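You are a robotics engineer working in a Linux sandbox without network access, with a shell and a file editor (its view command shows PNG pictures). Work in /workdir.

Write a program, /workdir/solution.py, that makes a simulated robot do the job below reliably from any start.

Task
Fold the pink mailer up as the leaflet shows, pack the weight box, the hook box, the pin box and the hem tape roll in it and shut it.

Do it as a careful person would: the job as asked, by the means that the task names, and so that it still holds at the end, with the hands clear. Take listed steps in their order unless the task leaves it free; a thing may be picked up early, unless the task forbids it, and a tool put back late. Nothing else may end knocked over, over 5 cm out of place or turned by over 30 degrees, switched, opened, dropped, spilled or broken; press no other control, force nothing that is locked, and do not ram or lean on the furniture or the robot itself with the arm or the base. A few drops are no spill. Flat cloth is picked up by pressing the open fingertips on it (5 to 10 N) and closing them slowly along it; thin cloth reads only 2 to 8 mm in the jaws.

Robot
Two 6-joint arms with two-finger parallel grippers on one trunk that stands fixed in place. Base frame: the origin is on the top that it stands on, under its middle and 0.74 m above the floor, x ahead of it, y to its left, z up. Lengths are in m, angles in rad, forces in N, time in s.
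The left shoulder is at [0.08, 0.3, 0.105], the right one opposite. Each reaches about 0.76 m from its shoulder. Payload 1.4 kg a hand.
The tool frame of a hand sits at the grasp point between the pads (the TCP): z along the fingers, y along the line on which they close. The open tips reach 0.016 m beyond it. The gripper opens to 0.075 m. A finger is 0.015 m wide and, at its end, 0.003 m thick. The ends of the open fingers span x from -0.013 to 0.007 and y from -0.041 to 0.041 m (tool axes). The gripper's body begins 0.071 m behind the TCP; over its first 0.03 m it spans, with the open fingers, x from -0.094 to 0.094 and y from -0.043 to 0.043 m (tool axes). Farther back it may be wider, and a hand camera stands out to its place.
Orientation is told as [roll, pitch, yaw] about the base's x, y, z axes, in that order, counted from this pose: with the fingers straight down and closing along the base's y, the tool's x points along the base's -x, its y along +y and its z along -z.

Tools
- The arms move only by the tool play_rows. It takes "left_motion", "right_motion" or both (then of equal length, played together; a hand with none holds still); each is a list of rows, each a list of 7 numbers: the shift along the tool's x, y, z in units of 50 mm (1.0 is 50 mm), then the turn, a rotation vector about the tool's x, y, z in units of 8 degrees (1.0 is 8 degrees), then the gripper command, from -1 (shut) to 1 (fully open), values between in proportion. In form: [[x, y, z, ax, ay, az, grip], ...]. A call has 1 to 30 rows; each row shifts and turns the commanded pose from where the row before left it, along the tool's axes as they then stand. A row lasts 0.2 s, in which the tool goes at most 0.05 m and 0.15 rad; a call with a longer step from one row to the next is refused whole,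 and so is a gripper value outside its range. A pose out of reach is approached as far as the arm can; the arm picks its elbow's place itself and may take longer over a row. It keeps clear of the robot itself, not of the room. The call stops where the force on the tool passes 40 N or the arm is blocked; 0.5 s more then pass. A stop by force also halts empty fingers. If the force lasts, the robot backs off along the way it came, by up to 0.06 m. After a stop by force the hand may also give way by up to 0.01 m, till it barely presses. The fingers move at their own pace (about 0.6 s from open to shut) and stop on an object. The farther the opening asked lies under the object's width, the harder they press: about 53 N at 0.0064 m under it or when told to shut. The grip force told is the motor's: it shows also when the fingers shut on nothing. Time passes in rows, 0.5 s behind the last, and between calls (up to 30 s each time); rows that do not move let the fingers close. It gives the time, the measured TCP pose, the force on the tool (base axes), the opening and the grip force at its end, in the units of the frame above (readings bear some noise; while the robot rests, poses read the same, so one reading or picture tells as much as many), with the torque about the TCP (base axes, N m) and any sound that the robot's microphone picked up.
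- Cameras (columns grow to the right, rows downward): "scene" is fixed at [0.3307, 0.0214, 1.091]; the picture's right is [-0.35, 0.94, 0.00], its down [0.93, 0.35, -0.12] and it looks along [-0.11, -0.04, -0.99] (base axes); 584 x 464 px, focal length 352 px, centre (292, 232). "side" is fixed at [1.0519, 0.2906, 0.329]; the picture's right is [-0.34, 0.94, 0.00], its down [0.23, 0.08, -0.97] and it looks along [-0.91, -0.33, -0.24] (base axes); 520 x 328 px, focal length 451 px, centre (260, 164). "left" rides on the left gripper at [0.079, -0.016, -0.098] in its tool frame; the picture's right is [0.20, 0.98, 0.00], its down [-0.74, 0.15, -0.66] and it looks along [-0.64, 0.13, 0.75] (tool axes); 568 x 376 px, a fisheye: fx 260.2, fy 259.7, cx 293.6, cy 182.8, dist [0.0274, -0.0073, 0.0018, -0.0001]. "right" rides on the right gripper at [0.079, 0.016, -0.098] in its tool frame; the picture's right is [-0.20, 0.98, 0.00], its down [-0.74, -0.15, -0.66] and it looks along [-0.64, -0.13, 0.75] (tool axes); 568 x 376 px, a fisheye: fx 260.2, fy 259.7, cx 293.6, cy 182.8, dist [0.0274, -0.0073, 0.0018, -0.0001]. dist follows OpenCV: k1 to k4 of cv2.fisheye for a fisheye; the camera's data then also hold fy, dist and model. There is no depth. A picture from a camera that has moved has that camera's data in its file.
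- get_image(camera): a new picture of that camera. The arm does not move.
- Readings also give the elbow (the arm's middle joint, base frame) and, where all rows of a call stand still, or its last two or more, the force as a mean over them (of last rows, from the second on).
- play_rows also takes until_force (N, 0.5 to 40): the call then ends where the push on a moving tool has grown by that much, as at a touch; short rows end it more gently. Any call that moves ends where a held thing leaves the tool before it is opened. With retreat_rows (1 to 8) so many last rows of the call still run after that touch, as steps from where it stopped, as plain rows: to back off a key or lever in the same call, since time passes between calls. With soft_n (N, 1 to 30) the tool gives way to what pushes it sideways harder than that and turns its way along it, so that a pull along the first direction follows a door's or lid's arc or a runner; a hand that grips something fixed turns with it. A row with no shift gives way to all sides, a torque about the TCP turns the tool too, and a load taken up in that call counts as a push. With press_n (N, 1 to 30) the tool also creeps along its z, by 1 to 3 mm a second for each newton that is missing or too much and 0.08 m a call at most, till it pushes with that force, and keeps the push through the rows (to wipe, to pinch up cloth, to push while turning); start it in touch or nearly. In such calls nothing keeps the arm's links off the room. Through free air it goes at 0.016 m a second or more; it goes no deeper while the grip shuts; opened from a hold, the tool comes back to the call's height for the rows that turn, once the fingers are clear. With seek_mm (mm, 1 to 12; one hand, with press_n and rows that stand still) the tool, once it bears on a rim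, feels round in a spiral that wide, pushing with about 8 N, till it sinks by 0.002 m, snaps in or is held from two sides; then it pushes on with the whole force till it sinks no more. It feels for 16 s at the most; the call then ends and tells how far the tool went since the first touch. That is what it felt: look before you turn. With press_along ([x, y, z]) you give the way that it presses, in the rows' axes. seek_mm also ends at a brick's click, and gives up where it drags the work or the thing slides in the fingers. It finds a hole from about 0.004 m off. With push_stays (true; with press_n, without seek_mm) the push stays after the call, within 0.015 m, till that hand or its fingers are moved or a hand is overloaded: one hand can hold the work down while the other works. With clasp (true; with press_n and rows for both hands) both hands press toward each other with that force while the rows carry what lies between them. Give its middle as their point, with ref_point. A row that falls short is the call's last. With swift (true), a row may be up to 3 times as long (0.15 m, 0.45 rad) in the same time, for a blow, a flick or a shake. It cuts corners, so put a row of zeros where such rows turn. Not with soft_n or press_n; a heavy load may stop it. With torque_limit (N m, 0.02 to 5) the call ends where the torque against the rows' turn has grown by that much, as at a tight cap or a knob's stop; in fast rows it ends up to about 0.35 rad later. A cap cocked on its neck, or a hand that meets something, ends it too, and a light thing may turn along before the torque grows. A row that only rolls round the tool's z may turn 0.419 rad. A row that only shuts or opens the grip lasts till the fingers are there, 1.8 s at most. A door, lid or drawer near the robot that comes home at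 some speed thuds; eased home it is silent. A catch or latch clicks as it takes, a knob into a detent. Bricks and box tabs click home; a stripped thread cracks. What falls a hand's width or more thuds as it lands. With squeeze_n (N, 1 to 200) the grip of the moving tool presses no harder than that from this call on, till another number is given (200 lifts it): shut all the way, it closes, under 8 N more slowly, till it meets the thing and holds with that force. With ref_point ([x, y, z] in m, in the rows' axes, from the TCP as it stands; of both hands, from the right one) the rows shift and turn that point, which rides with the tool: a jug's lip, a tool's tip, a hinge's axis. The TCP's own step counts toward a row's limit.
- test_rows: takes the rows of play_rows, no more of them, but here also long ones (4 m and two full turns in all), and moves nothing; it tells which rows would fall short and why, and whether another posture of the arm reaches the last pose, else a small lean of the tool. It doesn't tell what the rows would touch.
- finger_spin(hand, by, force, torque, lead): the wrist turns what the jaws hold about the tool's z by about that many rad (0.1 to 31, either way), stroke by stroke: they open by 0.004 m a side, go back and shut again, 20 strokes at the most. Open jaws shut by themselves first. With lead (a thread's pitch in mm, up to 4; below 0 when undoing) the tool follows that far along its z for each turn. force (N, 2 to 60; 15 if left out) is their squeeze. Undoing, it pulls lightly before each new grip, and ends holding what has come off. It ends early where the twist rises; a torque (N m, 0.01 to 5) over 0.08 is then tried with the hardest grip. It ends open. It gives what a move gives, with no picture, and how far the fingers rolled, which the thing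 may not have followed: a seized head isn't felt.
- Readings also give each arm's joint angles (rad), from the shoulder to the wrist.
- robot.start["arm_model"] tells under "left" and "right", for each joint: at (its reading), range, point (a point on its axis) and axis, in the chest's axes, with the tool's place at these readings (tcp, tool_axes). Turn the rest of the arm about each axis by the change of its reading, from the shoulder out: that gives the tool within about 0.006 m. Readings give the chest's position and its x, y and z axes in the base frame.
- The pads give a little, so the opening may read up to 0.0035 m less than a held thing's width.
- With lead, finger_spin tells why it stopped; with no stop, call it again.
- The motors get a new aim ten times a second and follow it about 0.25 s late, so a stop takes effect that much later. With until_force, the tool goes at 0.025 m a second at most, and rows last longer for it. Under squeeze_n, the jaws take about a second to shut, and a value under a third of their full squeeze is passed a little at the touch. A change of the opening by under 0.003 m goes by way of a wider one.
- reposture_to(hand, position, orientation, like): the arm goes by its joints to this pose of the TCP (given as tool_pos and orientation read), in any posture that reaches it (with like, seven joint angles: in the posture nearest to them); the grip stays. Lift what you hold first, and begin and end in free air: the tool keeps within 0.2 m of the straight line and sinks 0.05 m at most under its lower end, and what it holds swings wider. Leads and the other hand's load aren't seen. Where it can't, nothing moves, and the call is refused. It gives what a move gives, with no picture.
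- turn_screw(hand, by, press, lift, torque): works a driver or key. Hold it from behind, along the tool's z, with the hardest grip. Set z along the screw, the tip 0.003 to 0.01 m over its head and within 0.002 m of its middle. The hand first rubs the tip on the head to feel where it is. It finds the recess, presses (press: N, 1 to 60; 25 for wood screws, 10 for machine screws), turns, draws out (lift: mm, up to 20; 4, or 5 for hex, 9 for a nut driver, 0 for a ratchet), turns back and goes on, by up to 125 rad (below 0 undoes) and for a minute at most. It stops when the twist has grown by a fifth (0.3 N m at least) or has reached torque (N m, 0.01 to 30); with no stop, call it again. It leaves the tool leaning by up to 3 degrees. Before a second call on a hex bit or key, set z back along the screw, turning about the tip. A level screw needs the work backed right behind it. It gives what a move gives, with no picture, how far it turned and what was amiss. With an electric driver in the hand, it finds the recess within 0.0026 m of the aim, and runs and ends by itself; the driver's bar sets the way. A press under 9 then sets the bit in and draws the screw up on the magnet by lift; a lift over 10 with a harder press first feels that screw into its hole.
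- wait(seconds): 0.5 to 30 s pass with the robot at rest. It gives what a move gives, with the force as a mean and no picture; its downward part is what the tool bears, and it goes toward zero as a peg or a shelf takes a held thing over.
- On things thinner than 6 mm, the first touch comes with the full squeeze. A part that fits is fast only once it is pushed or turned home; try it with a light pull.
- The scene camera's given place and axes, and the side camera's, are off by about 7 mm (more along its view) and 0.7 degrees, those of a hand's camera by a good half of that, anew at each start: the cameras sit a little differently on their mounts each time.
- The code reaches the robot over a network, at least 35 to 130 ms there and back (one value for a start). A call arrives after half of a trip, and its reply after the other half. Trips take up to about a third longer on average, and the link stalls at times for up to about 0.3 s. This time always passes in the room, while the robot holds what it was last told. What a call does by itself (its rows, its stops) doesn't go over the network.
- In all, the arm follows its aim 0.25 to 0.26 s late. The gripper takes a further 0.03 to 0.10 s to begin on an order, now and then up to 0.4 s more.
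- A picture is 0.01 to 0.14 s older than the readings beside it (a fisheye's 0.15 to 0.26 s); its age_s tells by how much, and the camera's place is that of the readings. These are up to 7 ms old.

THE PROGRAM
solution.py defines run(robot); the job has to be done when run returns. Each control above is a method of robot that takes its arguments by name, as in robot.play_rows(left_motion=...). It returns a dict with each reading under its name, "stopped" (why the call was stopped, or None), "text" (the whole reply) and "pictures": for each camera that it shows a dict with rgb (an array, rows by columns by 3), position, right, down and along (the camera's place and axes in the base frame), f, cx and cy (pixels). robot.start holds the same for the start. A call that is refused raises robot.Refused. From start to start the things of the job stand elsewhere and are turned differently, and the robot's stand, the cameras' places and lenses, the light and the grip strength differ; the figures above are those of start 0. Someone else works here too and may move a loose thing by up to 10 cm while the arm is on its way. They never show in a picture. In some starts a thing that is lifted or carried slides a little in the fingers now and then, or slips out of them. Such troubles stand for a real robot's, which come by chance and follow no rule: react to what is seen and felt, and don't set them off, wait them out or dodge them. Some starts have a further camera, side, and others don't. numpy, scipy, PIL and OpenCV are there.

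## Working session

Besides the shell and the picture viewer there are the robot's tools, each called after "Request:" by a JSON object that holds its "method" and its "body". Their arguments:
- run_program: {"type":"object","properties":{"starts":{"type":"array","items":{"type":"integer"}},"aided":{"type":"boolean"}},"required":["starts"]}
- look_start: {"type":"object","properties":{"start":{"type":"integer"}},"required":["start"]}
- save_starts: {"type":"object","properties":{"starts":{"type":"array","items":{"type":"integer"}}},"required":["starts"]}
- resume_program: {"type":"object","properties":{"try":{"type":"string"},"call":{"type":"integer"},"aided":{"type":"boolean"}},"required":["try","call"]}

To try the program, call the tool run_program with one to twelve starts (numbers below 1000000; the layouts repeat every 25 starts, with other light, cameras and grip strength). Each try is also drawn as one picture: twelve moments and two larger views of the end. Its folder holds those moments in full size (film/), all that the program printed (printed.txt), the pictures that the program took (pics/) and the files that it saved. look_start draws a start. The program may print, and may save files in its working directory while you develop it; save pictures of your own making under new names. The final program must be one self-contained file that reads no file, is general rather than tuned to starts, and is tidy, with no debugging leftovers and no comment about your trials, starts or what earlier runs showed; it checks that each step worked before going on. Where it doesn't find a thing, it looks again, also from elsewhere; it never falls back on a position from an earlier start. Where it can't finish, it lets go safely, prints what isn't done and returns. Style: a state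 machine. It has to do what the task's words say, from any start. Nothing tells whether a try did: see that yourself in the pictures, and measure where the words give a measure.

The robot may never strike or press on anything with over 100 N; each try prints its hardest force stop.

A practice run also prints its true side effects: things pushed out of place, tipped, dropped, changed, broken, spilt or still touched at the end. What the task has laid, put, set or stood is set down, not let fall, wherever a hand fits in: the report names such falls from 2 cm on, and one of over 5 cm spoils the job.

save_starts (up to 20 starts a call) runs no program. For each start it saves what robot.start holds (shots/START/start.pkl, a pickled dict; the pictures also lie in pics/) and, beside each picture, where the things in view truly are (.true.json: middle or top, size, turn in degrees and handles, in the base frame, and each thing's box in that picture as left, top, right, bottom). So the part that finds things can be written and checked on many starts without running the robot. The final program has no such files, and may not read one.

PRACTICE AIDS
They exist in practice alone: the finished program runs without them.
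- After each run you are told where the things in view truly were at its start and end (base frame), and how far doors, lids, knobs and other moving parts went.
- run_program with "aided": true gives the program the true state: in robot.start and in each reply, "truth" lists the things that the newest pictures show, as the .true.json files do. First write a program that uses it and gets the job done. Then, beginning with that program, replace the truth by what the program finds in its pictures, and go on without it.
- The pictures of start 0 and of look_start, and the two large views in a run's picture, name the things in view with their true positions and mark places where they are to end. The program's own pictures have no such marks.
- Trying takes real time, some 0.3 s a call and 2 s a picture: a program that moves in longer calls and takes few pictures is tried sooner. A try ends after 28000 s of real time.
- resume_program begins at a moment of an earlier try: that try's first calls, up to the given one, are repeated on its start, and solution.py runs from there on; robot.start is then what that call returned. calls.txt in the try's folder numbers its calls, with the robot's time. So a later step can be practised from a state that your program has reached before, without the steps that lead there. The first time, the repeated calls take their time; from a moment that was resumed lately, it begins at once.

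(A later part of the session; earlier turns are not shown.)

```bash
cd /workdir/src; cat e_plan.py b_arm.py; cat fake.py
```

```text
# ---------------------------------------------------------------- choosing postures

ANY_AXES = np.array([lean(heading, tilt, camera)
                     for tilt, count in ((0, 1), (12, 6), (24, 12), (36, 16), (48, 20), (60, 24))
                     for heading in np.arange(count) * 360 / count for camera in range(0, 360, 24)])


def shortfall(values, wanted, scale):
    return (np.maximum(0, wanted - values) / scale) ** 2


def cramped(gaps, wanted):
    return shortfall(gaps, wanted, 5) + shortfall(gaps, 15, 0.7)


def at_tip(R, point):
    """The tool pose that has the middle between the fingertips at a point."""
    return Frame(R, point - R @ TIP)


def reachable(side, R, tip):
    """The pose with the fingertips at a point, leaning as far as the joints' limits make it."""
    for _ in range(12):
        pose = tool_frame(side, np.clip(joints_of(side, at_tip(R, tip)), LOW + 0.05, HIGH - 0.05))
        R = pose.R
    return pose


def backed(side, pose, distance):
    """The pose drawn back along the fingers, or more steeply upward where the robot is in the way."""
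    poses = [reachable(side, pose.R, pose(TIP) + unit(EZ * steep - pose.R[:, 2]) * distance) for steep in (0, 1, 8)]
    gaps = robot_gaps(arm_balls(side, [joints_of(side, pose) for pose in poses], FULL_GAP / 2))
    return poses[np.minimum(gaps, 25).argmax()]


def cheapest_chain(states, costs, weights):
    """One state from each stage, so that the states' costs and the steps between them are least."""
    total, back, last = None, [], None
    for stage, cost in zip(states, costs):
        keep = np.argsort(cost)[:min(450, np.isfinite(cost).sum())]
        if not len(keep):
            raise Trouble('a place is out of reach')
        here = stage[keep] * weights
        if last is None:
            total, came = cost[keep], None
        else:
            strides = ((last[:, None] - here) ** 2).sum(-1)
            steps = total[:, None] + strides + strides ** 2 / 5
            total, came = steps.min(0) + cost[keep], steps.argmin(0)
        back.append((keep, came))
        last = here
    index, chain = total.argmin(), []
    for keep, came in reversed(back):
        chain.append(keep[index])
        index = index if came is None else came[index]
    return chain[::-1], total.min()


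class Stage:
    """Hand poses, in the mailer's frame, any of which would do at one moment of a stroke."""

    def __init__(self, side, axes, tips, blocks, gap=0.0, push=(0, 0, 0), bias=0.0, most=220):
        self.side, self.blocks, self.gap, self.push = side, blocks, gap, np.array(push, float)
        places = tips - axes @ TIP
        balls = hand_balls(side, gap) @ axes.transpose(0, 2, 1) + places[:, None]
        cost = bias + shortfall(block_gaps(balls, (RADII + MARGINS)[:HAND_COUNT], blocks), 0, 2)
        self.axes, self.places, self.cost, self.most = axes, places, cost, most

    def pose(self, index):
        return Frame(self.axes[index], self.places[index])

    def rate(self, rig, frame, room_blocks, others=None):
        """Joints for each pose with the mailer at a place, and how cramped each posture is, as it is and as it is asked for."""
        side = self.side
        q, room = solve_joints(side, frame.R @ self.axes, frame(self.places))
        rough = np.where(room > 0, self.cost + shortfall(room, 0.3, 0.12) + shortfall(room, 0.09, 0.008), np.inf)
        keep = np.argsort(rough)[:min(self.most, (rough < rough.min() + (60 if len(q) > self.most else 900)).sum())]
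        cost = np.full(len(q), np.inf)
        if len(keep):
            balls = arm_balls(side, q[keep], self.gap)
            gaps = np.minimum(block_gaps(balls[:, MOVING], (RADII + MARGINS)[MOVING], room_blocks),
                              block_gaps(frame.local(balls[:, BEHIND_HAND]), (RADII + MARGINS)[BEHIND_HAND], self.blocks))
            asked = arm_balls(side, straining(side, q[keep], frame.R @ self.push) - rig.bias[side], self.gap)
            robot = np.min([robot_gaps(balls), robot_gaps(asked, others),
                            block_gaps(asked[:, MOVING], RADII[MOVING], FEET) + 3], 0)
            cost[keep] = rough[keep] + shortfall(gaps, 0, 2.5) + cramped(robot, 35)
        return q, cost


def pointing(side, point, blocks, push=(0, 0, 0)):
    """The shut fingertips at a point, any way round that spares the wrist."""
    strain = (np.linalg.norm(np.cross(ANY_AXES @ HAND, push), axis=1) / 900) ** 2
    return Stage(side, ANY_AXES, point, blocks, 0.0, push, strain)


def pressing(side, point, blocks, push):
    """The shut fingertips bearing down on a point."""
    axes = ANY_AXES[ANY_AXES[:, 2, 2] < -cosd(30)]
    return Stage(side, axes, point + EZ * 3, blocks, 0.0, push, (np.linalg.norm(np.cross(axes @ HAND, EZ), axis=1) / 70) ** 2)


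class Stroke:
    """The least cramped way through some stages, with the mailer at a place; `alike` takes the same choice in each."""

    def __init__(self, rig, stages, frame, room_blocks, others=None, alike=False, steadiness=1.0):
        self.side = stages[0].side
        self.bias = rig.bias[self.side]
        states, costs = zip(*(stage.rate(rig, frame, room_blocks, others) for stage in stages))
        if alike:
            self.chain, self.cost = [sum(costs).argmin()] * len(stages), sum(costs).min()
            if self.cost == np.inf:
                raise Trouble('a place is out of reach')
        else:
            self.chain, self.cost = cheapest_chain(states, costs, steadiness * vec(3, 3, 3, 3, 3, 2.2))
        self.aims = [Aim(frame @ stage.pose(k), stage.gap, STEADY, frame.R @ stage.push) for stage, k in zip(stages, self.chain)]
        self.joints = np.array([q[k] for q, k in zip(states, self.chain)])
        self.note = ' '.join(str(round(c[k])) for c, k in zip(costs, self.chain)) + ' ' + ' | '.join(d for d,_ in __import__('itertools').groupby(describe(a.pose.R) for a in self.aims))  #DEV

    def balls(self, part=slice(None)):
        """The arm at each stage, and where it is sent in order to get there and to push."""
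        return np.vstack([arm_balls(self.side, [q, straining(self.side, q, aim.push) - self.bias], [aim.gap] * 2)
                          for q, aim in list(zip(self.joints, self.aims))[part]])


# ---------------------------------------------------------------- the arms
# Joints: heading, shoulder, elbow, wrist pitch, wrist yaw, roll.

BASE = {'left': vec(60, 300, 0), 'right': vec(60, -300, 0)}
MIRROR = {'left': -1, 'right': 1}
SHOULDER = vec(20, 0, 105)
UPPER_ARM = 264.0
FOREARM = vec(-60, 0, 245)
WRIST = 74.0
HAND = vec(44, 0, 166)
LOW = vec(-2.1, -1.53, 0.04, -1.535, -1.535, -2.059)
HIGH = vec(2.1, 2.05, 3.05, 1.535, 1.535, 2.059)
STIFFNESS = vec(80, 80, 80, 10, 10, 10) * 1000
DRAG = np.radians([0.22, 0.5, 0.5, 0.4, 0.38, 0.4])
FULL_GAP = 75.0
TIP = vec(-1, 0, 16)
POST_RADIUS = 32.0
POST_APART, ARMS_APART = 11.0, 17.0
FEET = [(Frame(p=base), vec(-42, -99, -100), vec(42, 99, 57)) for base in BASE.values()]


def link_frames(side, joints):
    """Axes and origins of turret, upper arm, forearm, wrist and tool."""
    q = np.atleast_2d(joints)
    turret = about_axis(2, q[:, 0])
    upper, fore, wrist = (turret @ about_axis(1, q[:, 1:k].sum(1)) for k in (2, 3, 4))
    tool = wrist @ about_axis(0, q[:, 4]) @ about_axis(2, q[:, 5])
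    shoulder = BASE[side] + turret @ SHOULDER
    elbow = shoulder + upper[:, :, 2] * UPPER_ARM
    pitch = elbow + fore @ FOREARM
    tcp = pitch + wrist[:, :, 2] * WRIST + tool @ HAND
    return [(turret, shoulder), (upper, shoulder), (fore, elbow), (wrist, pitch), (tool, tcp)]


def tool_frame(side, joints):
    R, p = link_frames(side, joints)[-1]
    return Frame(R[0], p[0])


def joint_axes(side, joints):
    """For each posture, the direction of each joint's axis and a point on it, and the fingertips' place."""
    _, (upper, shoulder), (_, elbow), (wrist, pitch), (tool, tcp) = link_frames(side, joints)
    centre, level = pitch + wrist[:, :, 2] * WRIST, upper[:, :, 1]
    return (np.stack([0 * level + EZ, level, level, level, wrist[:, :, 0], tool[:, :, 2]], 1),
            np.stack([0 * level + BASE[side], shoulder, elbow, pitch, centre, centre], 1), tcp + tool @ TIP)


def tip_motion(side, joints):
    """For each posture, how the fingertips move with each joint (6 by 3)."""
    axes, places, tips = joint_axes(side, joints)
    return np.cross(axes, tips[:, None] - places)


def straining(side, joints, push):
    """The joints to ask for so that the soft arm, held at these, pushes with a force."""
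    return joints + np.reshape(tip_motion(side, joints) @ push / STIFFNESS, np.shape(joints))


def wrist_reach(joints):
    """How far out from the arm's foot the wrist's centre is."""
    q = np.cumsum(np.atleast_2d(joints)[:, 1:4], 1)
    return (SHOULDER[0] + UPPER_ARM * np.sin(q[:, 0]) + FOREARM[2] * np.sin(q[:, 1]) + FOREARM[0] * np.cos(q[:, 1])
            + WRIST * np.sin(q[:, 2]))


def solve_joints(side, R, p):
    """Joints for tool poses, and how far (rad) each posture is inside the limits."""
    R, p = np.reshape(R, (-1, 3, 3)), np.reshape(p, (-1, 3))
    centre = p - R @ HAND - BASE[side]
    heading = np.arctan2(centre[:, 1], centre[:, 0])
    local = about_axis(2, -heading) @ R
    pitch = np.arctan2(local[:, 0, 2], local[:, 2, 2])
    pitch = (pitch + 1) % (2 * np.pi) - 1
    yaw = -np.arcsin(np.clip(local[:, 1, 2], -1, 1))
    rest = about_axis(0, -yaw) @ about_axis(1, -pitch) @ local
    roll = np.arctan2(rest[:, 1, 0], rest[:, 0, 0])
    out = np.hypot(centre[:, 0], centre[:, 1]) - WRIST * np.sin(pitch) - SHOULDER[0]
    up = centre[:, 2] - WRIST * np.cos(pitch) - SHOULDER[2]
    fore = np.linalg.norm(FOREARM)
    cosine = (out ** 2 + up ** 2 - UPPER_ARM ** 2 - fore ** 2) / (2 * UPPER_ARM * fore)
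    bend = np.arccos(np.clip(cosine, -1, 1))
    shoulder = np.arctan2(out, up) - np.arctan2(fore * np.sin(bend), UPPER_ARM + fore * np.cos(bend))
    elbow = bend + np.arctan2(-FOREARM[0], FOREARM[2])
    q = np.column_stack([heading, shoulder, elbow, pitch - shoulder - elbow, yaw, roll])
    room = np.minimum(q - LOW, HIGH - q).min(1)
    return q, np.min([room, 2 * (0.97 - cosine), (np.hypot(centre[:, 0], centre[:, 1]) - 70) / 200], 0)


def finger_balls():
    balls = []
    for z, thick, back in ((13, 4, -8), (7, 5, -12), (0, 6, -19), (-8, 7, -27), (-17, 10, -36),
                           (-28, 14, -47), (-41, 19, -60), (-56, 26, -82)):
        r = thick / 2
        count = int(np.ceil((7 - back - thick) / max(1.3 * thick, 9))) + 1
        balls += [(x, r, z, r) for x in np.linspace(back + r, 7 - r, count)]
    return np.array(balls + [(-86, 9, -65, 9), (-86, 20, -65, 9), (-1, 20, -65, 8)], float)


FINGER = finger_balls()
PALM = np.array([(x, y, -83, 14) for x in (-81, -56, -31, -7) for y in (-30, 0, 30)]
                + [(-44, 0, -115, 31), (-44, 0, -148, 32), (-82, 0, -108, 17)], float)
CAMERA = np.array([(x, 0.12 * x + 5, -118, 8) for x in (-2, 14, 30, 46, 62)] + [(86, 17, -110, 19)], float)
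LINKS = [np.array(balls, float) for balls in (
    [(-20, 0, -80, 40), (-15, 0, -40, 40), (0, 18, 0, 38), (0, -18, 0, 38)],
    [(0, 0, z, 36) for z in (45, 90, 135, 180, 222)] + [(0, 16, 264, 38), (0, -16, 264, 38)],
    [(-40, 0, 25, 40)] + [(-60, 0, z, 33) for z in (60, 105, 150, 195)] + [(-60, 12, 245, 35), (-60, -12, 245, 35)],
    [(-20, 0, 35, 34), (-45, 0, 74, 35), (-5, 0, 70, 33)])]
FINGER_COUNT = 2 * len(FINGER)
HAND_COUNT = FINGER_COUNT + len(PALM) + len(CAMERA)
RADII = np.concatenate([part[:, 3] for part in [FINGER, FINGER, PALM, CAMERA] + LINKS])
MARGINS = np.concatenate([0.17 * (TIP[2] - FINGER[:, 2])] * 2 + [np.full(len(RADII) - FINGER_COUNT, 15.0)])
MOVING = np.r_[0:HAND_COUNT, HAND_COUNT + len(LINKS[0]):len(RADII)]
BEHIND_HAND = MOVING[HAND_COUNT:]
OUTER = np.flatnonzero(np.r_[np.tile(np.isin(FINGER[:, 2], (13, -17, -41, -56)), 2), np.ones(len(RADII) - FINGER_COUNT)])


def hand_balls(side, gaps):
    """Centres, in the tool's frame, of the balls that stand for a hand, for each finger gap."""
    finger = FINGER[:, :3] + np.reshape(gaps, (-1, 1, 1)) / 2 * EY
    fixed = np.vstack([PALM[:, :3], CAMERA[:, :3] * [1, MIRROR[side], 1]])
    return np.concatenate([finger, finger * [1, -1, 1], np.broadcast_to(fixed, (len(finger),) + fixed.shape)], 1)


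def arm_balls(side, joints, gaps):
    """Centres of the balls that stand for an arm, for each posture."""
    frames = link_frames(side, joints)
    parts = [hand_balls(side, gaps)] + [link[:, :3] for link in LINKS]
    return np.concatenate([part @ R.transpose(0, 2, 1) + p[:, None]
                           for part, (R, p) in zip(parts, frames[-1:] + frames[:-1])], 1)


def ball_gaps(a, a_radii, b, b_radii):
    """The least gap between two sets of balls, for each posture."""
    square = (a ** 2).sum(-1)[..., :, None] + (b ** 2).sum(-1)[..., None, :] - 2 * a @ np.swapaxes(b, -1, -2)
    return (np.sqrt(np.maximum(square, 0)) - a_radii[:, None] - b_radii).min((-1, -2))


def robot_gaps(balls, other_balls=None):
    """The least gap to the camera post, the arm's own turret and the other arm's postures."""
    balls, radii = balls[:, OUTER], RADII[OUTER]
    post = (np.hypot(balls[..., 0], balls[..., 1]) - radii - POST_RADIUS - POST_APART).min(-1)
    hand, turret = OUTER < HAND_COUNT, (OUTER >= HAND_COUNT) & (OUTER < HAND_COUNT + len(LINKS[0]) + len(LINKS[1]))
    gaps = np.minimum(post, ball_gaps(balls[:, hand], radii[hand], balls[:, turret], radii[turret]))
    for other in () if other_balls is None else other_balls:
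        gaps = np.minimum(gaps, ball_gaps(balls, radii, other[..., OUTER, :], radii) - ARMS_APART)
    return gaps
"""Kinematic stand-in for the robot, to dry-run solution.py offline."""
import pickle,sys,numpy as np
exec(open('/workdir/solution.py').read())
import sys; _out=sys.stdout; LOG=type('N',(),{'append':lambda *a:None})()
class Fake:
    class Refused(Exception): pass
    def __init__(self,start):
        self.start=start; self.r=dict(start); rig=Rig(self); self.T={s:rig.read(s) for s in SIDES}; self.r['stopped']=None
    def put(self,s,T,gap):
        q,room=solve_joints(s,T.R,T.p); q=q[0]; m=MIRROR[s]
        if room[0]<-2e-2: print('   FAKE: out of reach',s,np.round(q,2).tolist())
        self.T[s]=T; self.r[s+'_tool_pos']=list(T.p/1e3); self.r[s+'_orientation']=list(Rotation.from_matrix(T.R@DOWN).as_euler('xyz'))
        self.r[s+'_joint angles']=[m*q[0],q[1],0,q[2],q[3],m*q[4]+np.pi/2,m*q[5]]; self.r[s+'_finger_gap']=self.squeeze(s,gap)/1e3
    def squeeze(self,s,gap):
        self.r['heard']='click' if self.kw.get('squeeze_n')==10 else None
        if not self.r['heard']: del self.r['heard']
        return next((n.width-1 for n in NOTIONS.values() if abs(gap-n.width+10)<1e-3),max(gap,2.5))
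    def play_rows(self,left_motion=None,right_motion=None,**kw):
        self.kw=kw; n=len(left_motion or right_motion); worst=1e9; low=1e9
        for k in range(n):
            for s,m in (('left',left_motion),('right',right_motion)):
                if m:
                    r=np.array(m[k]); assert np.linalg.norm(r[:3])<=1 and np.linalg.norm(r[3:6])*np.radians(8)<=.15
                    self.put(s,self.T[s]@Frame(turn(r[3:6]*np.radians(8)),r[:3]*50),(r[6]+1)*37.5)
            rig=Rig.__new__(Rig); rig.reply=self.r; rig.bias=self.job.rig.bias; b={s:arm_balls(s,rig.joints(s),rig.gap(s)) for s in SIDES}
            g=[robot_gaps(b['left'])[0],robot_gaps(b['right'])[0],robot_gaps(b['left'],b['right'])[0]+.01]
            if min(g)<worst: worst=min(g); who=['left','right','both'][np.argmin(g)],k,n,[rig.read(s).p.round().tolist() for s in SIDES]
            low=min(low,*[block_gaps(b[s][:,FINGER_COUNT:HAND_COUNT],RADII[FINGER_COUNT:HAND_COUNT],self.job.room[:2])[0] for s in SIDES])
        if worst<12 or low<3: print('   FAKE: robot gap %.0f, table gap %.0f'%(worst,low),who,[x.name for x in __import__('traceback').extract_stack()][5:-4])
        self.r['t']+=n*.2+.6; self.r=dict(self.r); return self.r
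    def test_rows(self,**kw): self.tests=getattr(self,'tests',0)+1; return {}
    def keep(self,spy):
        if self.name.isdigit(): pickle.dump((spy.state(),{k:v for k,v in self.r.items() if k not in('pictures','truth')}),open(f'/tmp/fk_{self.name}@{spy.number}.pkl','wb'))
    def wait(self,seconds): self.r['t']+=seconds; return self.r
    def get_image(self,camera): return dict(pictures={camera:self.start['pictures'].get(camera)})
def load_start(arg):
    import json,glob
    global STATE
    if '@' in arg:
        STATE,r=pickle.load(open(f'/tmp/fk_{arg}.pkl','rb')); s=load_start(arg.split('@')[0]); s.pop('truth'); STATE.update(last={},lens={c:dict(d,shape=d['rgb'].shape) for c,d in s['pictures'].items()}); return {**s,**r}
    if ':' in arg:
        d,n=arg.split(':'); L=pickle.load(open(glob.glob(f'/workdir/runs/{d}*/log.pkl')[0],'rb')); e=[e for e in L if e['n']==int(n)][0]
        e['state']['job']['mailer']=[x for x in L if x['n']==int(n)+1][0]['state']['job']['mailer']; r={**L[0]['r'],**e['last']}; r.pop('truth',0); STATE={**e['state'],'last':{},'lens':{c:dict(d,shape=np.shape(d['rgb'])) for c,d in r['pictures'].items()}}; return r
    s=pickle.load(open(f'/workdir/shots/{arg}/start.pkl','rb')); s['truth']=sum([json.load(open(f))['things'] for f in glob.glob(f'/workdir/shots/{arg}/pics/*.true.json')],[]); return s
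if __name__=='__main__':
    for a in sys.argv[1:]:
        f=Fake(load_start(a)); t=time.time(); f.name=a
        try: main(Spy(f))
        except Trouble as e: print('TROUBLE',e,[x.name for x in __import__('traceback').extract_tb(e.__traceback__)][2:])
        print(a,'robot time',round(f.r['t']),'cpu',round(time.time()-t,1),'tests',getattr(f,'tests',0))
```

```bash
cd /workdir/src; cat d_motion.py
```

```text
# ---------------------------------------------------------------- moving

ROW_TURN = 0.115
FAST, STEADY, SLOW = 38.0, 10.0, 4.0


class Aim:
    """A tool pose to pass through, with the finger gap, the pace (mm a row) and the fingertips' push (N)."""

    def __init__(self, pose, gap, step=STEADY, push=(0, 0, 0)):
        self.pose, self.gap, self.step, self.push = pose, gap, step, np.array(push, float)

    def moved(self, change):
        return Aim(change @ self.pose, self.gap, self.step, change.R @ self.push)


def between(start, end, share):
    """The tool pose a share of the way from one to another, the fingertips going straight."""
    R = start.R @ turn(turn_vector(start.R.T @ end.R) * share)
    return Frame(R, start(TIP) * (1 - share) + end(TIP) * share - R @ TIP)


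def row_count(start, end, step, swing=ROW_TURN):
    distance = max(np.linalg.norm(end.p - start.p), np.linalg.norm(end(TIP) - start(TIP)))
    return max(1, int(np.ceil(max(distance / step, np.linalg.norm(turn_vector(start.R.T @ end.R)) / swing))))


def rows_needed(last, aim):
    return max(row_count(last.pose, aim.pose, aim.step), int(np.linalg.norm(aim.push - last.push) / 3))


def blend(last, aim, count):
    return [Aim(between(last.pose, aim.pose, share), last.gap + (aim.gap - last.gap) * share, aim.step,
                last.push + (aim.push - last.push) * share) for share in np.arange(1, count + 1) / count]


def joint_line(a, b, step=0.07):
    return np.linspace(a, b, int(np.abs(b - a).max() / step) + 2)


def joint_length(chain):
    return np.abs(np.diff(chain, axis=0)).max(1).sum()


def joints_of(side, pose):
    return solve_joints(side, pose.R, pose.p)[0][0]


class Rig:
    """The two arms. Poses are true ones: the joints' bias, drag and give are made up for."""

    def __init__(self, robot):
        self.robot = robot
        self.reply = robot.start
        self.bias = {side: np.zeros(6) for side in SIDES}
        self.foot = {side: Frame() for side in SIDES}
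        self.slack = {side: np.zeros(6) for side in SIDES}
        self.clicks = 0
        self.sent, self.told = {}, {}
        for side in SIDES:
            self.take_over(side, min(FULL_GAP, self.gap(side)))
        self.random = np.random.default_rng(0)

    def take_over(self, side, gap):
        self.sent[side] = self.read(side)
        self.told[side] = Aim(self.pose(side), gap)

    def correct(self, side, bias, shift):
        """Take an arm's joints and foot to be off by so much; the arm stays where it is."""
        told = self.told[side]
        joints = joints_of(side, self.foot[side].inverse() @ told.pose) + bias - self.bias[side]
        self.bias[side], self.foot[side] = bias, Frame(p=shift)
        self.told[side] = Aim(self.foot[side] @ tool_frame(side, joints), told.gap, told.step, told.push)

    def read(self, side):
        R = Rotation.from_euler('xyz', self.reply[f'{side}_orientation']).as_matrix() @ DOWN
        return Frame(R, 1000 * np.array(self.reply[f'{side}_tool_pos']))

    def gap(self, side):
        return 1000 * self.reply[f'{side}_finger_gap']

    def joints(self, side):
        return joints_of(side, self.read(side)) + self.bias[side]

    def pose(self, side):
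        return self.foot[side] @ tool_frame(side, self.joints(side))

    def balls(self, side):
        """The arm where it is and where it has been sent."""
        return arm_balls(side, [self.joints(side), joints_of(side, self.sent[side])], [self.gap(side)] * 2)

    def call(self, name, **arguments):
        try:
            reply = getattr(self.robot, name)(**arguments)
        except self.robot.Refused as refusal:
            raise Trouble(f'{name} was refused: {refusal}')
        self.clicks += str(reply.get('heard')).count('click')
        return reply

    def rest(self, seconds=0.5):
        self.reply = self.call('wait', seconds=seconds)

    def rows(self, side, way):
        """One aim for each row of a way."""
        return [row for last, aim in zip([self.told[side]] + way, way) for row in blend(last, aim, rows_needed(last, aim))]

    def paired_rows(self, aims):
        """Rows that bring both hands to their aims at the same time."""
        count = max(rows_needed(self.told[side], aim) for side, aim in aims.items())
        return {side: blend(self.told[side], aim, count) for side, aim in aims.items()}

    def command(self, side, aim):
        """The pose to ask for so that the soft, dragging joints come to rest at the aim."""
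        q, last = (joints_of(side, self.foot[side].inverse() @ pose) for pose in (aim.pose, self.told[side].pose))
        self.slack[side] = np.clip(self.slack[side] + 3 * (q - last) / DRAG, -1, 1)
        self.told[side] = aim
        return tool_frame(side, np.clip(straining(side, q, aim.push) - self.bias[side] + DRAG * self.slack[side], LOW, HIGH))

    def motions(self, path):
        """The robot's rows that lead through the commanded poses of one hand or both."""
        motions = {}
        for side, goals in path.items():
            steps = [last.inverse() @ goal.pose for last, goal in zip([self.sent[side]] + [goal.pose for goal in goals], goals)]
            motions[f'{side}_motion'] = [[*(step.p / 50).tolist(), *(np.degrees(turn_vector(step.R)) / 8).tolist(),
                                          float(np.clip(2 * goal.gap / FULL_GAP - 1, -1, 1))] for step, goal in zip(steps, goals)]
        return motions

    def own_gaps(self, side, path, shift=0.0):
        """How near the robot itself each of a hand's commanded poses comes."""
        def balls(hand):
            goals = path.get(hand, [Aim(self.sent[hand], self.gap(hand))])
            places = np.array([goal.pose.p for goal in goals]) + shift * (hand == side)
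            return arm_balls(hand, solve_joints(hand, [goal.pose.R for goal in goals], places)[0], [goal.gap for goal in goals])

        own = balls(side)
        return np.minimum(robot_gaps(own, [balls(OTHER[side])]), block_gaps(own[:, MOVING], RADII[MOVING], FEET) + 12)

    def eased(self, path):
        """The commanded poses, drawn a little away from the robot itself where it would not come so near."""
        for _ in range(5):
            gaps = {side: self.own_gaps(side, path) for side in path}
            verdict = self.call('test_rows', **self.motions(path)) if min(map(min, gaps.values())) < 26 else ()
            short = [side for side in path if f'{side} hand would fall short' in verdict]
            if not short:
                return path
            print('   eased', short, {s: round(g.min()) for s, g in gaps.items()})  #DEV
            for side in short:
                slopes = np.column_stack([self.own_gaps(side, path, axis) - gaps[side] for axis in np.eye(3)])
                lacks = np.maximum(0, gaps[side].min() + 4 - gaps[side])
                path[side] = [Aim(Frame(p=unit(slope + EZ * 1e-6) * lack) @ goal.pose, goal.gap)
                              for goal, slope, lack in zip(path[side], slopes, lacks)]
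        raise Trouble('an arm would come too near the robot')

    def play(self, rows, loose=False, **options):
        """Play rows of aims for one hand or both; the shorter list waits at its end.

        With `loose`, card that slides out from between the fingers is no reason to give up.
        """
        told, last, steps = dict(self.told), dict(self.sent), []
        for k in range(max(map(len, rows.values()))):
            aims = {side: some[min(k, len(some) - 1)] for side, some in rows.items()}
            goals = {side: self.command(side, aim) for side, aim in aims.items()}
            for left in range(max(row_count(last[side], goals[side], 45, 0.147) for side in rows), 0, -1):
                last = {side: between(last[side], goals[side], 1 / left) for side in rows}
                steps.append((aims, last))
        self.told = told
        while steps:
            path = self.eased({side: [Aim(poses[side], aims[side].gap) for aims, poses in steps[:30]] for side in rows})
            self.reply = self.call('play_rows', **self.motions(path), **options)
            why, (played, missing, note) = self.reply['stopped'], self.shortness(min(30, len(steps)))
            self.told.update(steps[played - 1][0])
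            self.sent.update({side: goals[played - 1].pose for side, goals in path.items()})
            for side in SIDES if why else ():
                self.take_over(side, self.told[side].gap)
            if why and 'left the tool' in why and loose:
                return self.play(self.paired_rows(steps[-1][0]), loose, **options)
            if why or missing > 6.5:
                raise (Slipped if 'left the tool' in str(why) else Trouble)(f'the arm was held up: {why or note}')
            steps = steps[played:]

    def shortness(self, count):
        """How many of the last call's rows were played, how far (mm) the last of them fell short, and why."""
        for key, note in self.reply.items():
            if 'out of reach' in key:
                metres = re.search(r'short by ([\d.]+)', note)
                return int(re.search(r'\d+', note).group()), 1000 * float(metres.group(1)) if metres else np.inf, note
        return count, 0.0, None

    def move(self, side, way, **options):
        self.play({side: self.rows(side, way)}, **options)

    def load(self, side):
        """The push (N) that would explain how far the fingertips are from where they were sent."""
        q = self.joints(side)
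        torque = (joints_of(side, self.sent[side]) + self.bias[side] - q) * STIFFNESS
        noise = DRAG * STIFFNESS
        motion = tip_motion(side, q)[0]
        return np.linalg.lstsq(motion / noise[:, None], torque / noise, rcond=None)[0]

    def lag(self, side):
        """How far the fingertips are short of their aim."""
        return self.told[side].pose(TIP) - self.pose(side)(TIP)

    def push_for(self, side, shift):
        """The push (N) that bends the arm so that the fingertips shift that far."""
        motion = tip_motion(side, self.joints(side))[0]
        return np.linalg.solve(motion.T @ (motion / STIFFNESS[:, None]), shift)

    def follow(self, stages, resting=None, most=6.0):
        """Pass through stages of aims, pushing up to `most` newtons harder where the fingertips lag.

        The `resting` hand bears on something firm, so its height is left alone.
        """
        extra = dict.fromkeys(SIDES, np.zeros(3))
        for aims in stages:
            for _ in range(3):
                self.play(self.paired_rows({side: Aim(aim.pose, aim.gap, aim.step, aim.push + extra[side])
                                            for side, aim in aims.items()}), True)
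                lags = {side: self.lag(side) * [1, 1, side != resting] for side in aims}
                self.watch(lags, extra)  #DEV
                for side, lag in lags.items():
                    push = extra[side] + 0.7 * self.push_for(side, lag)
                    extra[side] = push * min(1, most / (np.linalg.norm(push) + 1e-9))
                if max(map(np.linalg.norm, lags.values())) < 4.5:
                    break

    def clearance(self, side, joints, gap, blocks, other):
        """Gaps to the table and the things on it, and to the robot, for each posture."""
        balls = arm_balls(side, joints, gap)
        things = block_gaps(balls[:, MOVING], RADII[MOVING], blocks)
        return things, robot_gaps(balls, other)

    def route(self, side, start, goal, gap, blocks, margin):
        """Postures that lead through free air from one posture to another, by a narrower way if need be."""
        other = self.balls(OTHER[side])
        ends = self.clearance(side, np.array([start, goal]), gap, blocks, other)

        def advance(a, b):
            """The last posture on the straight way that is reached freely."""
            q = joint_line(a, b)
            away = [np.abs(q - end).max(1) * 40 for end in (start, goal)]
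            free = wrist_reach(q) > min(85, wrist_reach([start, goal]).min() - 1)
            for gaps, at_ends, wanted in zip(self.clearance(side, q, gap, blocks, other), ends, (margin, 25.0)):
                free &= gaps >= np.minimum(wanted, np.minimum(at_ends[0] + away[0], at_ends[1] + away[1]) - 2)
            return b if free.all() else q[max(0, free.argmin() - 1)]

        def shifted(q, shifts):
            pose = tool_frame(side, q)
            moved, room = solve_joints(side, [pose.R] * len(shifts), pose.p + np.array(shifts))
            return list(np.clip(moved, LOW + 0.03, HIGH - 0.03)[room > -0.3])

        def shortened(chain):
            if len(chain) < 3:
                return chain
            k = next((k for k in range(len(chain) - 1, 1, -1) if advance(chain[0], chain[k]) is chain[k]), 1)
            return chain[:1] + shortened(chain[k:])

        if advance(start, goal) is goal:
            return [start, goal]
        trees = []
        for end in (start, goal):
            back = -tool_frame(side, end).R[:, 2]
            ways = [way * reach for reach in (40, 90, 150) for way in (EZ, back, unit(EZ + back))]
            trees.append([[end]] + [[end, q] for q in shifted(end, ways) if advance(end, q) is q])
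        joined = sorted(((a, b) for a in trees[0] for b in trees[1]), key=lambda pair: joint_length(pair[0] + pair[1][::-1]))
        for a, b in joined[1:40]:
            if advance(a[-1], b[-1]) is b[-1]:
                return a + b[::-1]
        for attempt in range(400):
            via = start + (goal - start) * self.random.uniform(size=6) + self.random.normal(size=6) * 0.4
            via = np.clip(via - vec(0, 0.25, 0.2, 0, 0, 0), np.maximum(LOW + 0.1, vec(-3, -0.5, 0.9, -3, -3, -3)), HIGH - 0.1)
            chains = {}
            for k in (attempt % 2, 1 - attempt % 2):
                nearest = min(trees[k], key=lambda chain: np.abs(chain[-1] - via).sum())
                aim, via = via, advance(nearest[-1], via)
                chains[k] = nearest + [via]
                if np.abs(via - nearest[-1]).max() > 0.03:
                    trees[k].append(chains[k])
            if via is aim:
                return shortened(chains[0] + chains[1][-2::-1])
        if margin > 8:
            return self.route(side, start, goal, gap, blocks, margin / 2)
        raise Trouble(f'no free way for the {side} arm')

    def travel_rows(self, side, goal, gap, blocks, margin=18.0):
        last = self.told[side].pose
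        (start, end), room = solve_joints(side, [last.R, goal.R], [last.p, goal.p])
        if room[1] < 0:
            raise Trouble(f'a pose is out of the {side} arm\'s reach')
        chain = self.route(side, np.clip(start, LOW + 0.01, HIGH - 0.01), end, gap, blocks, margin)
        way = []
        for a, b in zip(chain, chain[1:]):
            fine = [tool_frame(side, q) for q in joint_line(a, b, 0.015)]
            for here, ahead in zip(fine, fine[1:] + [None]):
                if ahead is None or row_count(last, ahead, FAST) > 1:
                    way.append(Aim(here, gap, FAST))
                    last = here
        return self.rows(side, way)

    def travel(self, side, goal, gap, blocks, margin=18.0):
        self.play({side: self.travel_rows(side, goal, gap, blocks, margin)})
```

```bash
cd /workdir/src; cat f_job.py
```

```text
# ---------------------------------------------------------------- the folds, in the mailer's frame

BALANCE = vec(0, 50, 0)
FRICTION = 0.6
PIN = 7.0
WINGS = ('left lid wing', 'right lid wing')

# Rolling in a side flap. Each stage gives the box's roll, the angles of the flap's three creases and the leading
# finger's place on the inner wall (along, depth).
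LIFTING = [(10, -4, 0, 0, 92, 30), (10, -4, 0, 0, 90, -22), (10, -4, 0, 0, 50, -21), (0, 12, 5, 5, 48, -9)]
RAISING = [(0, 35, 9, 8, 46, -3), (0, 62, 7, 6, 45, -2), (0, 86, 6, 5, 45, -2)]
ROLLING = [(0, 90, 35, 9, 45, -2), (0, 90, 70, 10, 45, -2), (0, 90, 97, 28, 45, -2), (0, 90, 98, 50, 50, -2),
           (0, 90, 98, 58, 57, -2)]
FLAP_MISHAPS = [(90, 72, 107), (50, 52, 61), (60, 55, 10), (50, 6, 5), (8, 60, 6), (0, 0, 0)]


def flap_parts(end):
    return [f'{end} {part}' for part in ('outer wall', 'wall top', 'inner wall')]


def end_parts(end):
    return flap_parts(end) + [f'{end} front ear', f'{end} back ear']


class Grip:
    """A pinch on a standing panel: the hand's pose in the mailer's frame once the creases are at the angles."""

    def __init__(self, panel, angles, pose):
        self.panel, self.angles, self.pose = panel, angles, pose
        self.wide = 62.0 if 'tuck' in panel else 40.0

    def found(self, mailer):
        """The hand's pose for taking hold of the panel as it stands; a wall or flap turns to the fingers by itself."""
        wanted = Mailer(Frame(), self.angles).panel_frames()[self.panel]
        pose = mailer.panel_frames()[self.panel] @ wanted.inverse() @ self.pose
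        return pose if 'ear' in self.panel else Frame(mailer.frame.R @ self.pose.R, pose.p)


def front_grips(angle):
    """Grips on the front wall; a positive tilt leans the hand toward the nearer end."""
    hinge = Frame(about(EX, 90 - angle), (0, -HALF_WIDTH, 0))
    return [Grip('front wall', {'front wall': angle}, hinge @ at_tip(lean(180 * (x > 0), tilt, camera), vec(x, 0, 36)))
            for x in (-50, 50) for tilt in (-30, -15, 0, 15, 30) for camera in (0, 180)]


def ear_grips(end):
    ear = f'{end} back ear'
    return [Grip(ear, {'back wall': 91, ear: 90}, at_tip(lean(90, tilt, -90), vec(END[end] * EAR_HINGE, 20, 26)))
            for tilt in (15, 25, 35)]


def end_grips(end):
    wall = f'{end} outer wall'
    return [Grip(wall, {wall: 90}, at_tip(lean(90, tilt, camera), vec(END[end] * 94.5, y, 32)))
            for y in (-25, 0, 25) for tilt in (-15, 0, 15, 30) for camera in (-90, 90)]


FRONT_GRIPS = front_grips(86)
STEEP_GRIPS = front_grips(102)
EAR_GRIPS = {end: ear_grips(end) for end in SIDES}
END_GRIPS = {end: end_grips(end) for end in SIDES}


def hand_stage(side, poses, blocks, gap, push=(0, 0, 0)):
    return Stage(side, np.array([pose.R for pose in poses]), np.array([pose(TIP) for pose in poses]), blocks, gap, push)


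def held_panels(grip):
    return end_parts(grip.panel.split()[0]) if 'outer' in grip.panel else [grip.panel] + ['lid'] * ('tuck' in grip.panel)


def gripping(side, grips, shape):
    """The grips as one stage."""
    return hand_stage(side, [grip.pose for grip in grips], shape.folded(grips[0].angles).blocks(held_panels(grips[0])), 20.0)


def finding(side, grips, shape, push=(0, 0, 0)):
    """The grips on the panel as it stands, as one stage."""
    return hand_stage(side, [grip.found(shape) for grip in grips], shape.blocks(held_panels(grips[0])), 20.0, push)


def riding(side, shape, panel, point, force=None, blocks=()):
    """The fingertips at a place on the flat blank, carried along by a panel; force is added to what the crease needs."""
    part, frame = PANELS[panel], shape.panel_frames()[panel]
    if force is not None:
        force += crease_torque(panel, shape.angles[panel]) / ((point - part.hinge) @ part.outward)
    return pointing(side, frame(point), shape.blocks() + list(blocks), frame.R[:, 2] * (force or 0))


def wall_stages(shape, wall):
    """Stages that get under a wall, push it over and down, and let it spring back; and what the holder keeps clear of.

    The way in under the back wall is at the lid's far corner, and from there down behind the rising lid.
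    """
    back = wall == 'back wall'

    def raised(angles):
        return shape.folded(angles) if angles[wall] > shape.angles[wall] - 10 else shape

    def bent(angle):
        """The lid bends back where it meets the holding hand."""
        return shape.folded({wall: angle, 'lid': -1.25 * max(0, angle - 103) * back})

    def behind(angle, depth, pushing=True):
        force = back * np.interp(angle, (60, 100, 130), (1, 2, 7)) if pushing else None
        return riding('right', bent(angle), wall, vec(48, 113 * PANELS[wall].outward[1], depth), force)

    if back:
        path = [(0, 0, 112, 285, 25), (0, 0, 106, 280, -20), (0, 0, 74, 254, -22), (18, 12, 72, 246, -12),
                (34, 18, 68, 215, -12), (48, 12, 60, 170, -12)]
        entry = [riding('right', raised({wall: angle, 'lid': lid}), 'lid', vec(*point)) for angle, lid, *point in path]
    else:
        path = [(0, 48, -150, 25), (0, 48, -146, -20), (0, 48, -121, -24), (30, 48, -114, -14)]
        entry = [riding('right', raised({wall: angle}), wall, vec(*point)) for angle, *point in path]
    stops = [(65, -5), (90, -5), (115, -3), (133, -3), (138, -4)] + [(144, -4), (149, -4)] * (not back)
    over = [behind(*stop) for stop in stops]
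    away = [behind(*stop, False) for stop in ((stops[-1][0] - 15, -9), (105, -9), (80, -35))]
    if back:
        leaning = [block for angle in (55, 75) for block in shape.folded({wall: angle, 'lid': -22}).blocks()]
        away[1:] = [behind(90, -16, False), pointing('right', vec(150, 112, 30), leaning)]
    clear = bent(110).blocks() + bent(stops[-1][0]).blocks(('lid', 'tuck flap') + WINGS)
    return entry + over + away, pressing('left', vec(45, -13, CARD) if back else vec(35, 22, CARD), clear, -EZ * 10)


def ear_stages(shape, ear):
    """Stages that lead the fingertips down behind an ear and round its crease, low enough not to tip its wall."""
    x, y = PANELS[ear].outward[0], PANELS[PANELS[ear].parent].outward[1]
    side, start, peak = ear.split()[0], shape.angles[ear], 153 if 'front' in ear else 165
    if 'front' in ear and start < 25:
        start = min(start, -36)
    wings = [block for tipped in (-8, 5, 18)
             for block in shape.folded({'back wall': min(95, shape.angles['back wall'] + tipped)}).halo(WINGS, 10)]

    def behind(angle, depth, height, force=None):
        point = vec(x * 136, y * (HALF_WIDTH + height), depth)
        return riding(side, shape.folded({ear: angle}), ear, point, force, wings)

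    entry = shape.panel_frames()[ear](vec(x * 136, y * (HALF_WIDTH + 25), -22))
    if start < 0:
        along = vec(x * (EAR_HINGE + 40 * cosd(start)), y * (HALF_WIDTH + 25), 57 * sind(start) - 24)
        entry = shape.panel_frames()[PANELS[ear].parent](along)
    first = max(start + 15, 0)
    angles = np.linspace(first, peak, int((peak - first) / 22) + 2)
    pushes = [behind(angle, -5, np.interp(angle, (70, 120), (15, 32)), 0) for angle in angles]
    return ([pointing(side, entry, shape.blocks() + wings + shape.halo([ear], 8))] + pushes
            + [behind(peak - 20, -7, 50), behind(peak - 40, -7, 80)])


def rolled(end, roll):
    """The mailer's frame with one end raised, the other end's crease staying on the table."""
    pivot, R = vec(-END[end] * HALF_LENGTH, 0, 0), about(EY, -END[end] * roll)
    return Frame(R, pivot - R @ pivot)


def flap_stops(shape, side):
    """The stages that a side flap has yet to go through."""
    outer, top, inner = (shape.angles[part] for part in flap_parts(side))
    if max(outer, top + inner - 20) < 22:
        return LIFTING + RAISING + ROLLING
    outer, curl = (90, min(top + inner, 80)) if outer > 75 else (outer, min(top + inner, 120))
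    now = min(curl, 55), max(curl - 55, 0)
    ahead = [(0, max(wall, outer), *max((top, inner), now, key=sum), along, depth)
             for _, wall, top, inner, along, depth in RAISING + ROLLING]
    return [(0, outer, *now, 45, -26)] + list(dict.fromkeys(ahead))


def flap_stages(shape, side, stops):
    """One finger stands a side flap up and rolls it in; once it curls, the other finger keeps the outer wall upright."""
    (outer, _, inner), end, stages = flap_parts(side), END[side], []
    ways = [(y, sway, camera) for y in (-12, 0, 12) for sway in (-36, -24, -12, 0, 12, 24, 36) for camera in (-90, 90)]
    ys, sways, _ = np.array(ways).T
    for roll, wall, top, curl, along, depth in stops:
        state = shape.moved(rolled(side, roll)).folded(dict(zip(flap_parts(side), (wall, top, curl))))
        frames = state.panel_frames()
        leading = frames[inner](vec(end * (INNER_HINGE + along), 0, depth))
        push = frames[inner].R[:, 2] * np.interp(wall + top, (0, 90, 125), (0, 1.3, 2.8)) * (depth > -10)
        tilt, gap = np.interp(wall + top, (92, 125), (55, 40)), np.interp(wall, (35, 62, 86), (0, 20, 60))
        if top + curl > 60:
            height = np.interp(wall + top + curl, (160, 215, 246), (50, 42, 16))
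            span = leading - frames[outer](vec(end * (HALF_LENGTH + height), 0, min(-2, depth / 2)))
            tilt, gap = np.degrees(np.arctan2(span[2], -end * span[0])), np.linalg.norm(span) - 4
            push = push + frames[outer].R[:, 2] * 1.5 * (depth > -10) - EZ * np.interp(top + curl, (80, 125), (0, 2.5))
        axes = np.array([lean(90 + 90 * end, min(tilt, 60), camera) @ about(EY, sway) for _, sway, camera in ways])
        tips = leading + vec(end * cosd(tilt), 0, -sind(tilt)) * (gap / 2 + 2) + axes[:, :, 2] * 3 + ys[:, None] * EY
        blocks = state.blocks(end_parts(side)) + state.halo(WINGS + ('lid',), 15)
        stages.append(Stage(side, axes, tips, blocks, min(gap, FULL_GAP), push, (sways / 35) ** 2 + ((ys - 12) / 8) ** 2))
    return stages


# ---------------------------------------------------------------- packing

OVER = Frame(p=EZ * 78)


def placing_stages(side, notion, place, blocks):
    """The notion's grips with it held over a place, and standing there."""
    return [hand_stage(side, [raised @ place @ grip for grip in notion.grips()], blocks, notion.width)
            for raised in (OVER, Frame())]


def carrying_stages(side, start, goal, load, gap, blocks):
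    """Stages from one hand pose to another that keep a load (points in the tool's frame) low and clear of things."""
    outward, heights = np.mgrid[-160:161:20, 45:215:14].reshape(2, -1)
    stages = []
    for q in np.linspace(joints_of(side, start), joints_of(side, goal), int(np.linalg.norm(goal.p - start.p) / 28) + 3)[1:-1]:
        pose = tool_frame(side, q)
        tips = pose(TIP) * [1, 1, 0] + np.outer(outward, vec(np.cos(q[0]), np.sin(q[0]), 0)) + np.outer(heights, EZ)
        gaps = block_gaps(tips[:, None] + (load - TIP) @ pose.R.T, 0, blocks)
        stages.append(Stage(side, np.array([pose.R] * len(tips)), tips, blocks, gap,
                            bias=shortfall(gaps, 16, 2) + (heights / 70) ** 2))
    first, last = (hand_stage(side, [pose], [], gap) for pose in (start, goal))
    return [first] + stages + [last]


def sweep_stages(side, shape):
    """The open fingers go down in front of the first two boxes and push them to the back."""
    return [hand_stage(side, [at_tip(lean(90, tilt, -90), vec(0, y, z)) for tilt in (6, 12, 18, 24, 30)], shape.blocks(), 70)
            for y, z in ((-42, 90), (-40, 13), (11, 13), (-5, 13), (-25, 90))]


# ---------------------------------------------------------------- shutting, in the mailer's frame

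def tuck_pinches(side, slants, places):
    """Hand poses on the flat blank that pinch the tuck flap, coming from its free edge or slanting in from the side."""
    flat = [np.column_stack([np.cross(closing, -EY), closing, -EY]) for closing in (EZ, -EZ)]
    return [at_tip(about(EZ, -END[side] * slant) @ R, vec(END[side] * x, TUCK_HINGE + y, CARD / 2))
            for slant in slants for R in flat for x, y in places]


def tuck_grips(side):
    upright = {'back wall': 89, 'lid': 0, 'tuck flap': 0}
    frame = Mailer(Frame(), upright).panel_frames()['tuck flap']
    return [Grip('tuck flap', upright, frame @ pose) for pose in tuck_pinches(side, (15, 30, 45, 60), [(-25, 18), (0, 18)])]


TUCK_GRIPS = {side: tuck_grips(side) for side in SIDES}


def wing_angles(first, peak=146):
    return np.linspace(first + 10, peak, max(1, int((peak - first) / 22) + 1))


def wing_stages(shape, side):
    """Stages that lead the fingertips round a lid wing's crease from behind, and let it spring back."""
    wing = f'{side} lid wing'

    def behind(angle, depth, force=None):
        return riding(side, shape.folded({wing: angle}), wing,
                      vec(END[side] * np.interp(angle, (10, 35, 100), (124, 129, 123)), 203, depth), force)

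    first = shape.angles[wing]
    pushes = [behind(angle, -4, 0) for angle in wing_angles(first)]
    return [behind(first, -26)] + pushes + [behind(126, -8), behind(105, -9), behind(80, -30)]


CREASED = {'lid': 7, 'tuck flap': 50}
TUCK_STOPS = [(-5, 0), (-10, 25), (-14, 50), (-14, 75), (-14, 100), (8, 78), (26, 60), (42, 48), (16, 52)]


def tuck_stages(shape, side):
    """The lid's and the tuck flap's angles while a pinch creases the flap, then draws the lid and its wings down."""
    pinches, stages = tuck_pinches(side, (15, 30, 45, 60, 75), [(x, 26) for x in (0, 25, 50)]), []
    for lid, tuck in TUCK_STOPS:
        state = shape.folded({'lid': lid, 'tuck flap': tuck})
        frame = state.panel_frames()['tuck flap']
        stages.append(hand_stage(side, [frame @ pinch for pinch in pinches], state.blocks(['tuck flap']), 3.0, -EZ * 2))
    return stages + [hand_stage(side, [frame @ Frame(p=EY * 46) @ pinch for pinch in pinches], state.blocks(['tuck flap']), 36.0)]


# Shutting with one open hand: the front finger bears the tuck flap down and bends it in, the rear finger joins in to
# lower the lid and then presses it home alone. Each stage gives the lid's and the flap's angle, and then either the
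# hand's tilt and gap or how far the rear finger stays off the lid.
LOWERING = [(30, 66, 0, 62), (43, 74, 0, 62)]
TUCKING = [(47, 92, 9), (51, 107, 6), (55, 115, 0), (64, 114, -1), (72, 112, -1)]
HOMING = [(75, 102, 17, 50), (79, 98, 6, 60), (85, 93, 3, 64), (92, 89, 0, 64)]


def shut_stages(shape, side):
    ways, stages = [(sway, camera) for sway in (-36, -24, -12, 0, 12, 24, 36) for camera in (0, 180)], []
    first = shape.angles['lid'], shape.angles['tuck flap'] + 3, 0, 62
    for row in [first] + [row for row in LOWERING if row[0] > first[0] + 8] + TUCKING + HOMING:
        lid, tuck, *hand = row
        state = shape.folded({'lid': lid, 'tuck flap': tuck})
        frames = state.panel_frames()
        front = frames['tuck flap'](vec(0, TUCK_HINGE + 37, 1))
        rear = frames['lid'](vec(0, TUCK_HINGE - 37, -hand[0] if row in TUCKING else 1))
        if row in TUCKING:
            hand = np.degrees(np.arctan2(*(rear - front)[:0:-1])), np.linalg.norm(rear - front)
        tilt, gap = hand
        half = vec(0, cosd(tilt), sind(tilt)) * gap / 2
        tips = rear - half if row in HOMING else front + half
        if row in HOMING:
            push = -EZ * np.interp(lid, (76, 92), (2, 7))
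        else:
            push = frames['tuck flap'].R[:, 2] * 0.065 * np.clip(tuck - 52, 0, 50) - EZ * (lid > 52)
        axes = np.array([lean(90, tilt, camera) @ about(EY, sway) for sway, camera in ways])
        blocks = state.blocks(('lid', 'tuck flap', 'front wall') + WINGS)
        stages.append(Stage(side, axes, tips, blocks, gap, push, np.array([(sway / 24) ** 2 for sway, _ in ways])))
    return stages


def backstop_stages(shape, side):
    """Stages that set the fingertips behind the back wall."""
    blocks = [block for lid in (36, 72) for block in shape.folded({'lid': lid}).moved(Frame(p=-EY * 7)).blocks()]
    return [pointing(side, vec(0, HALF_WIDTH + away, 48), blocks, -EY * force) for away, force in ((26, 0), (-1, 4))]
```

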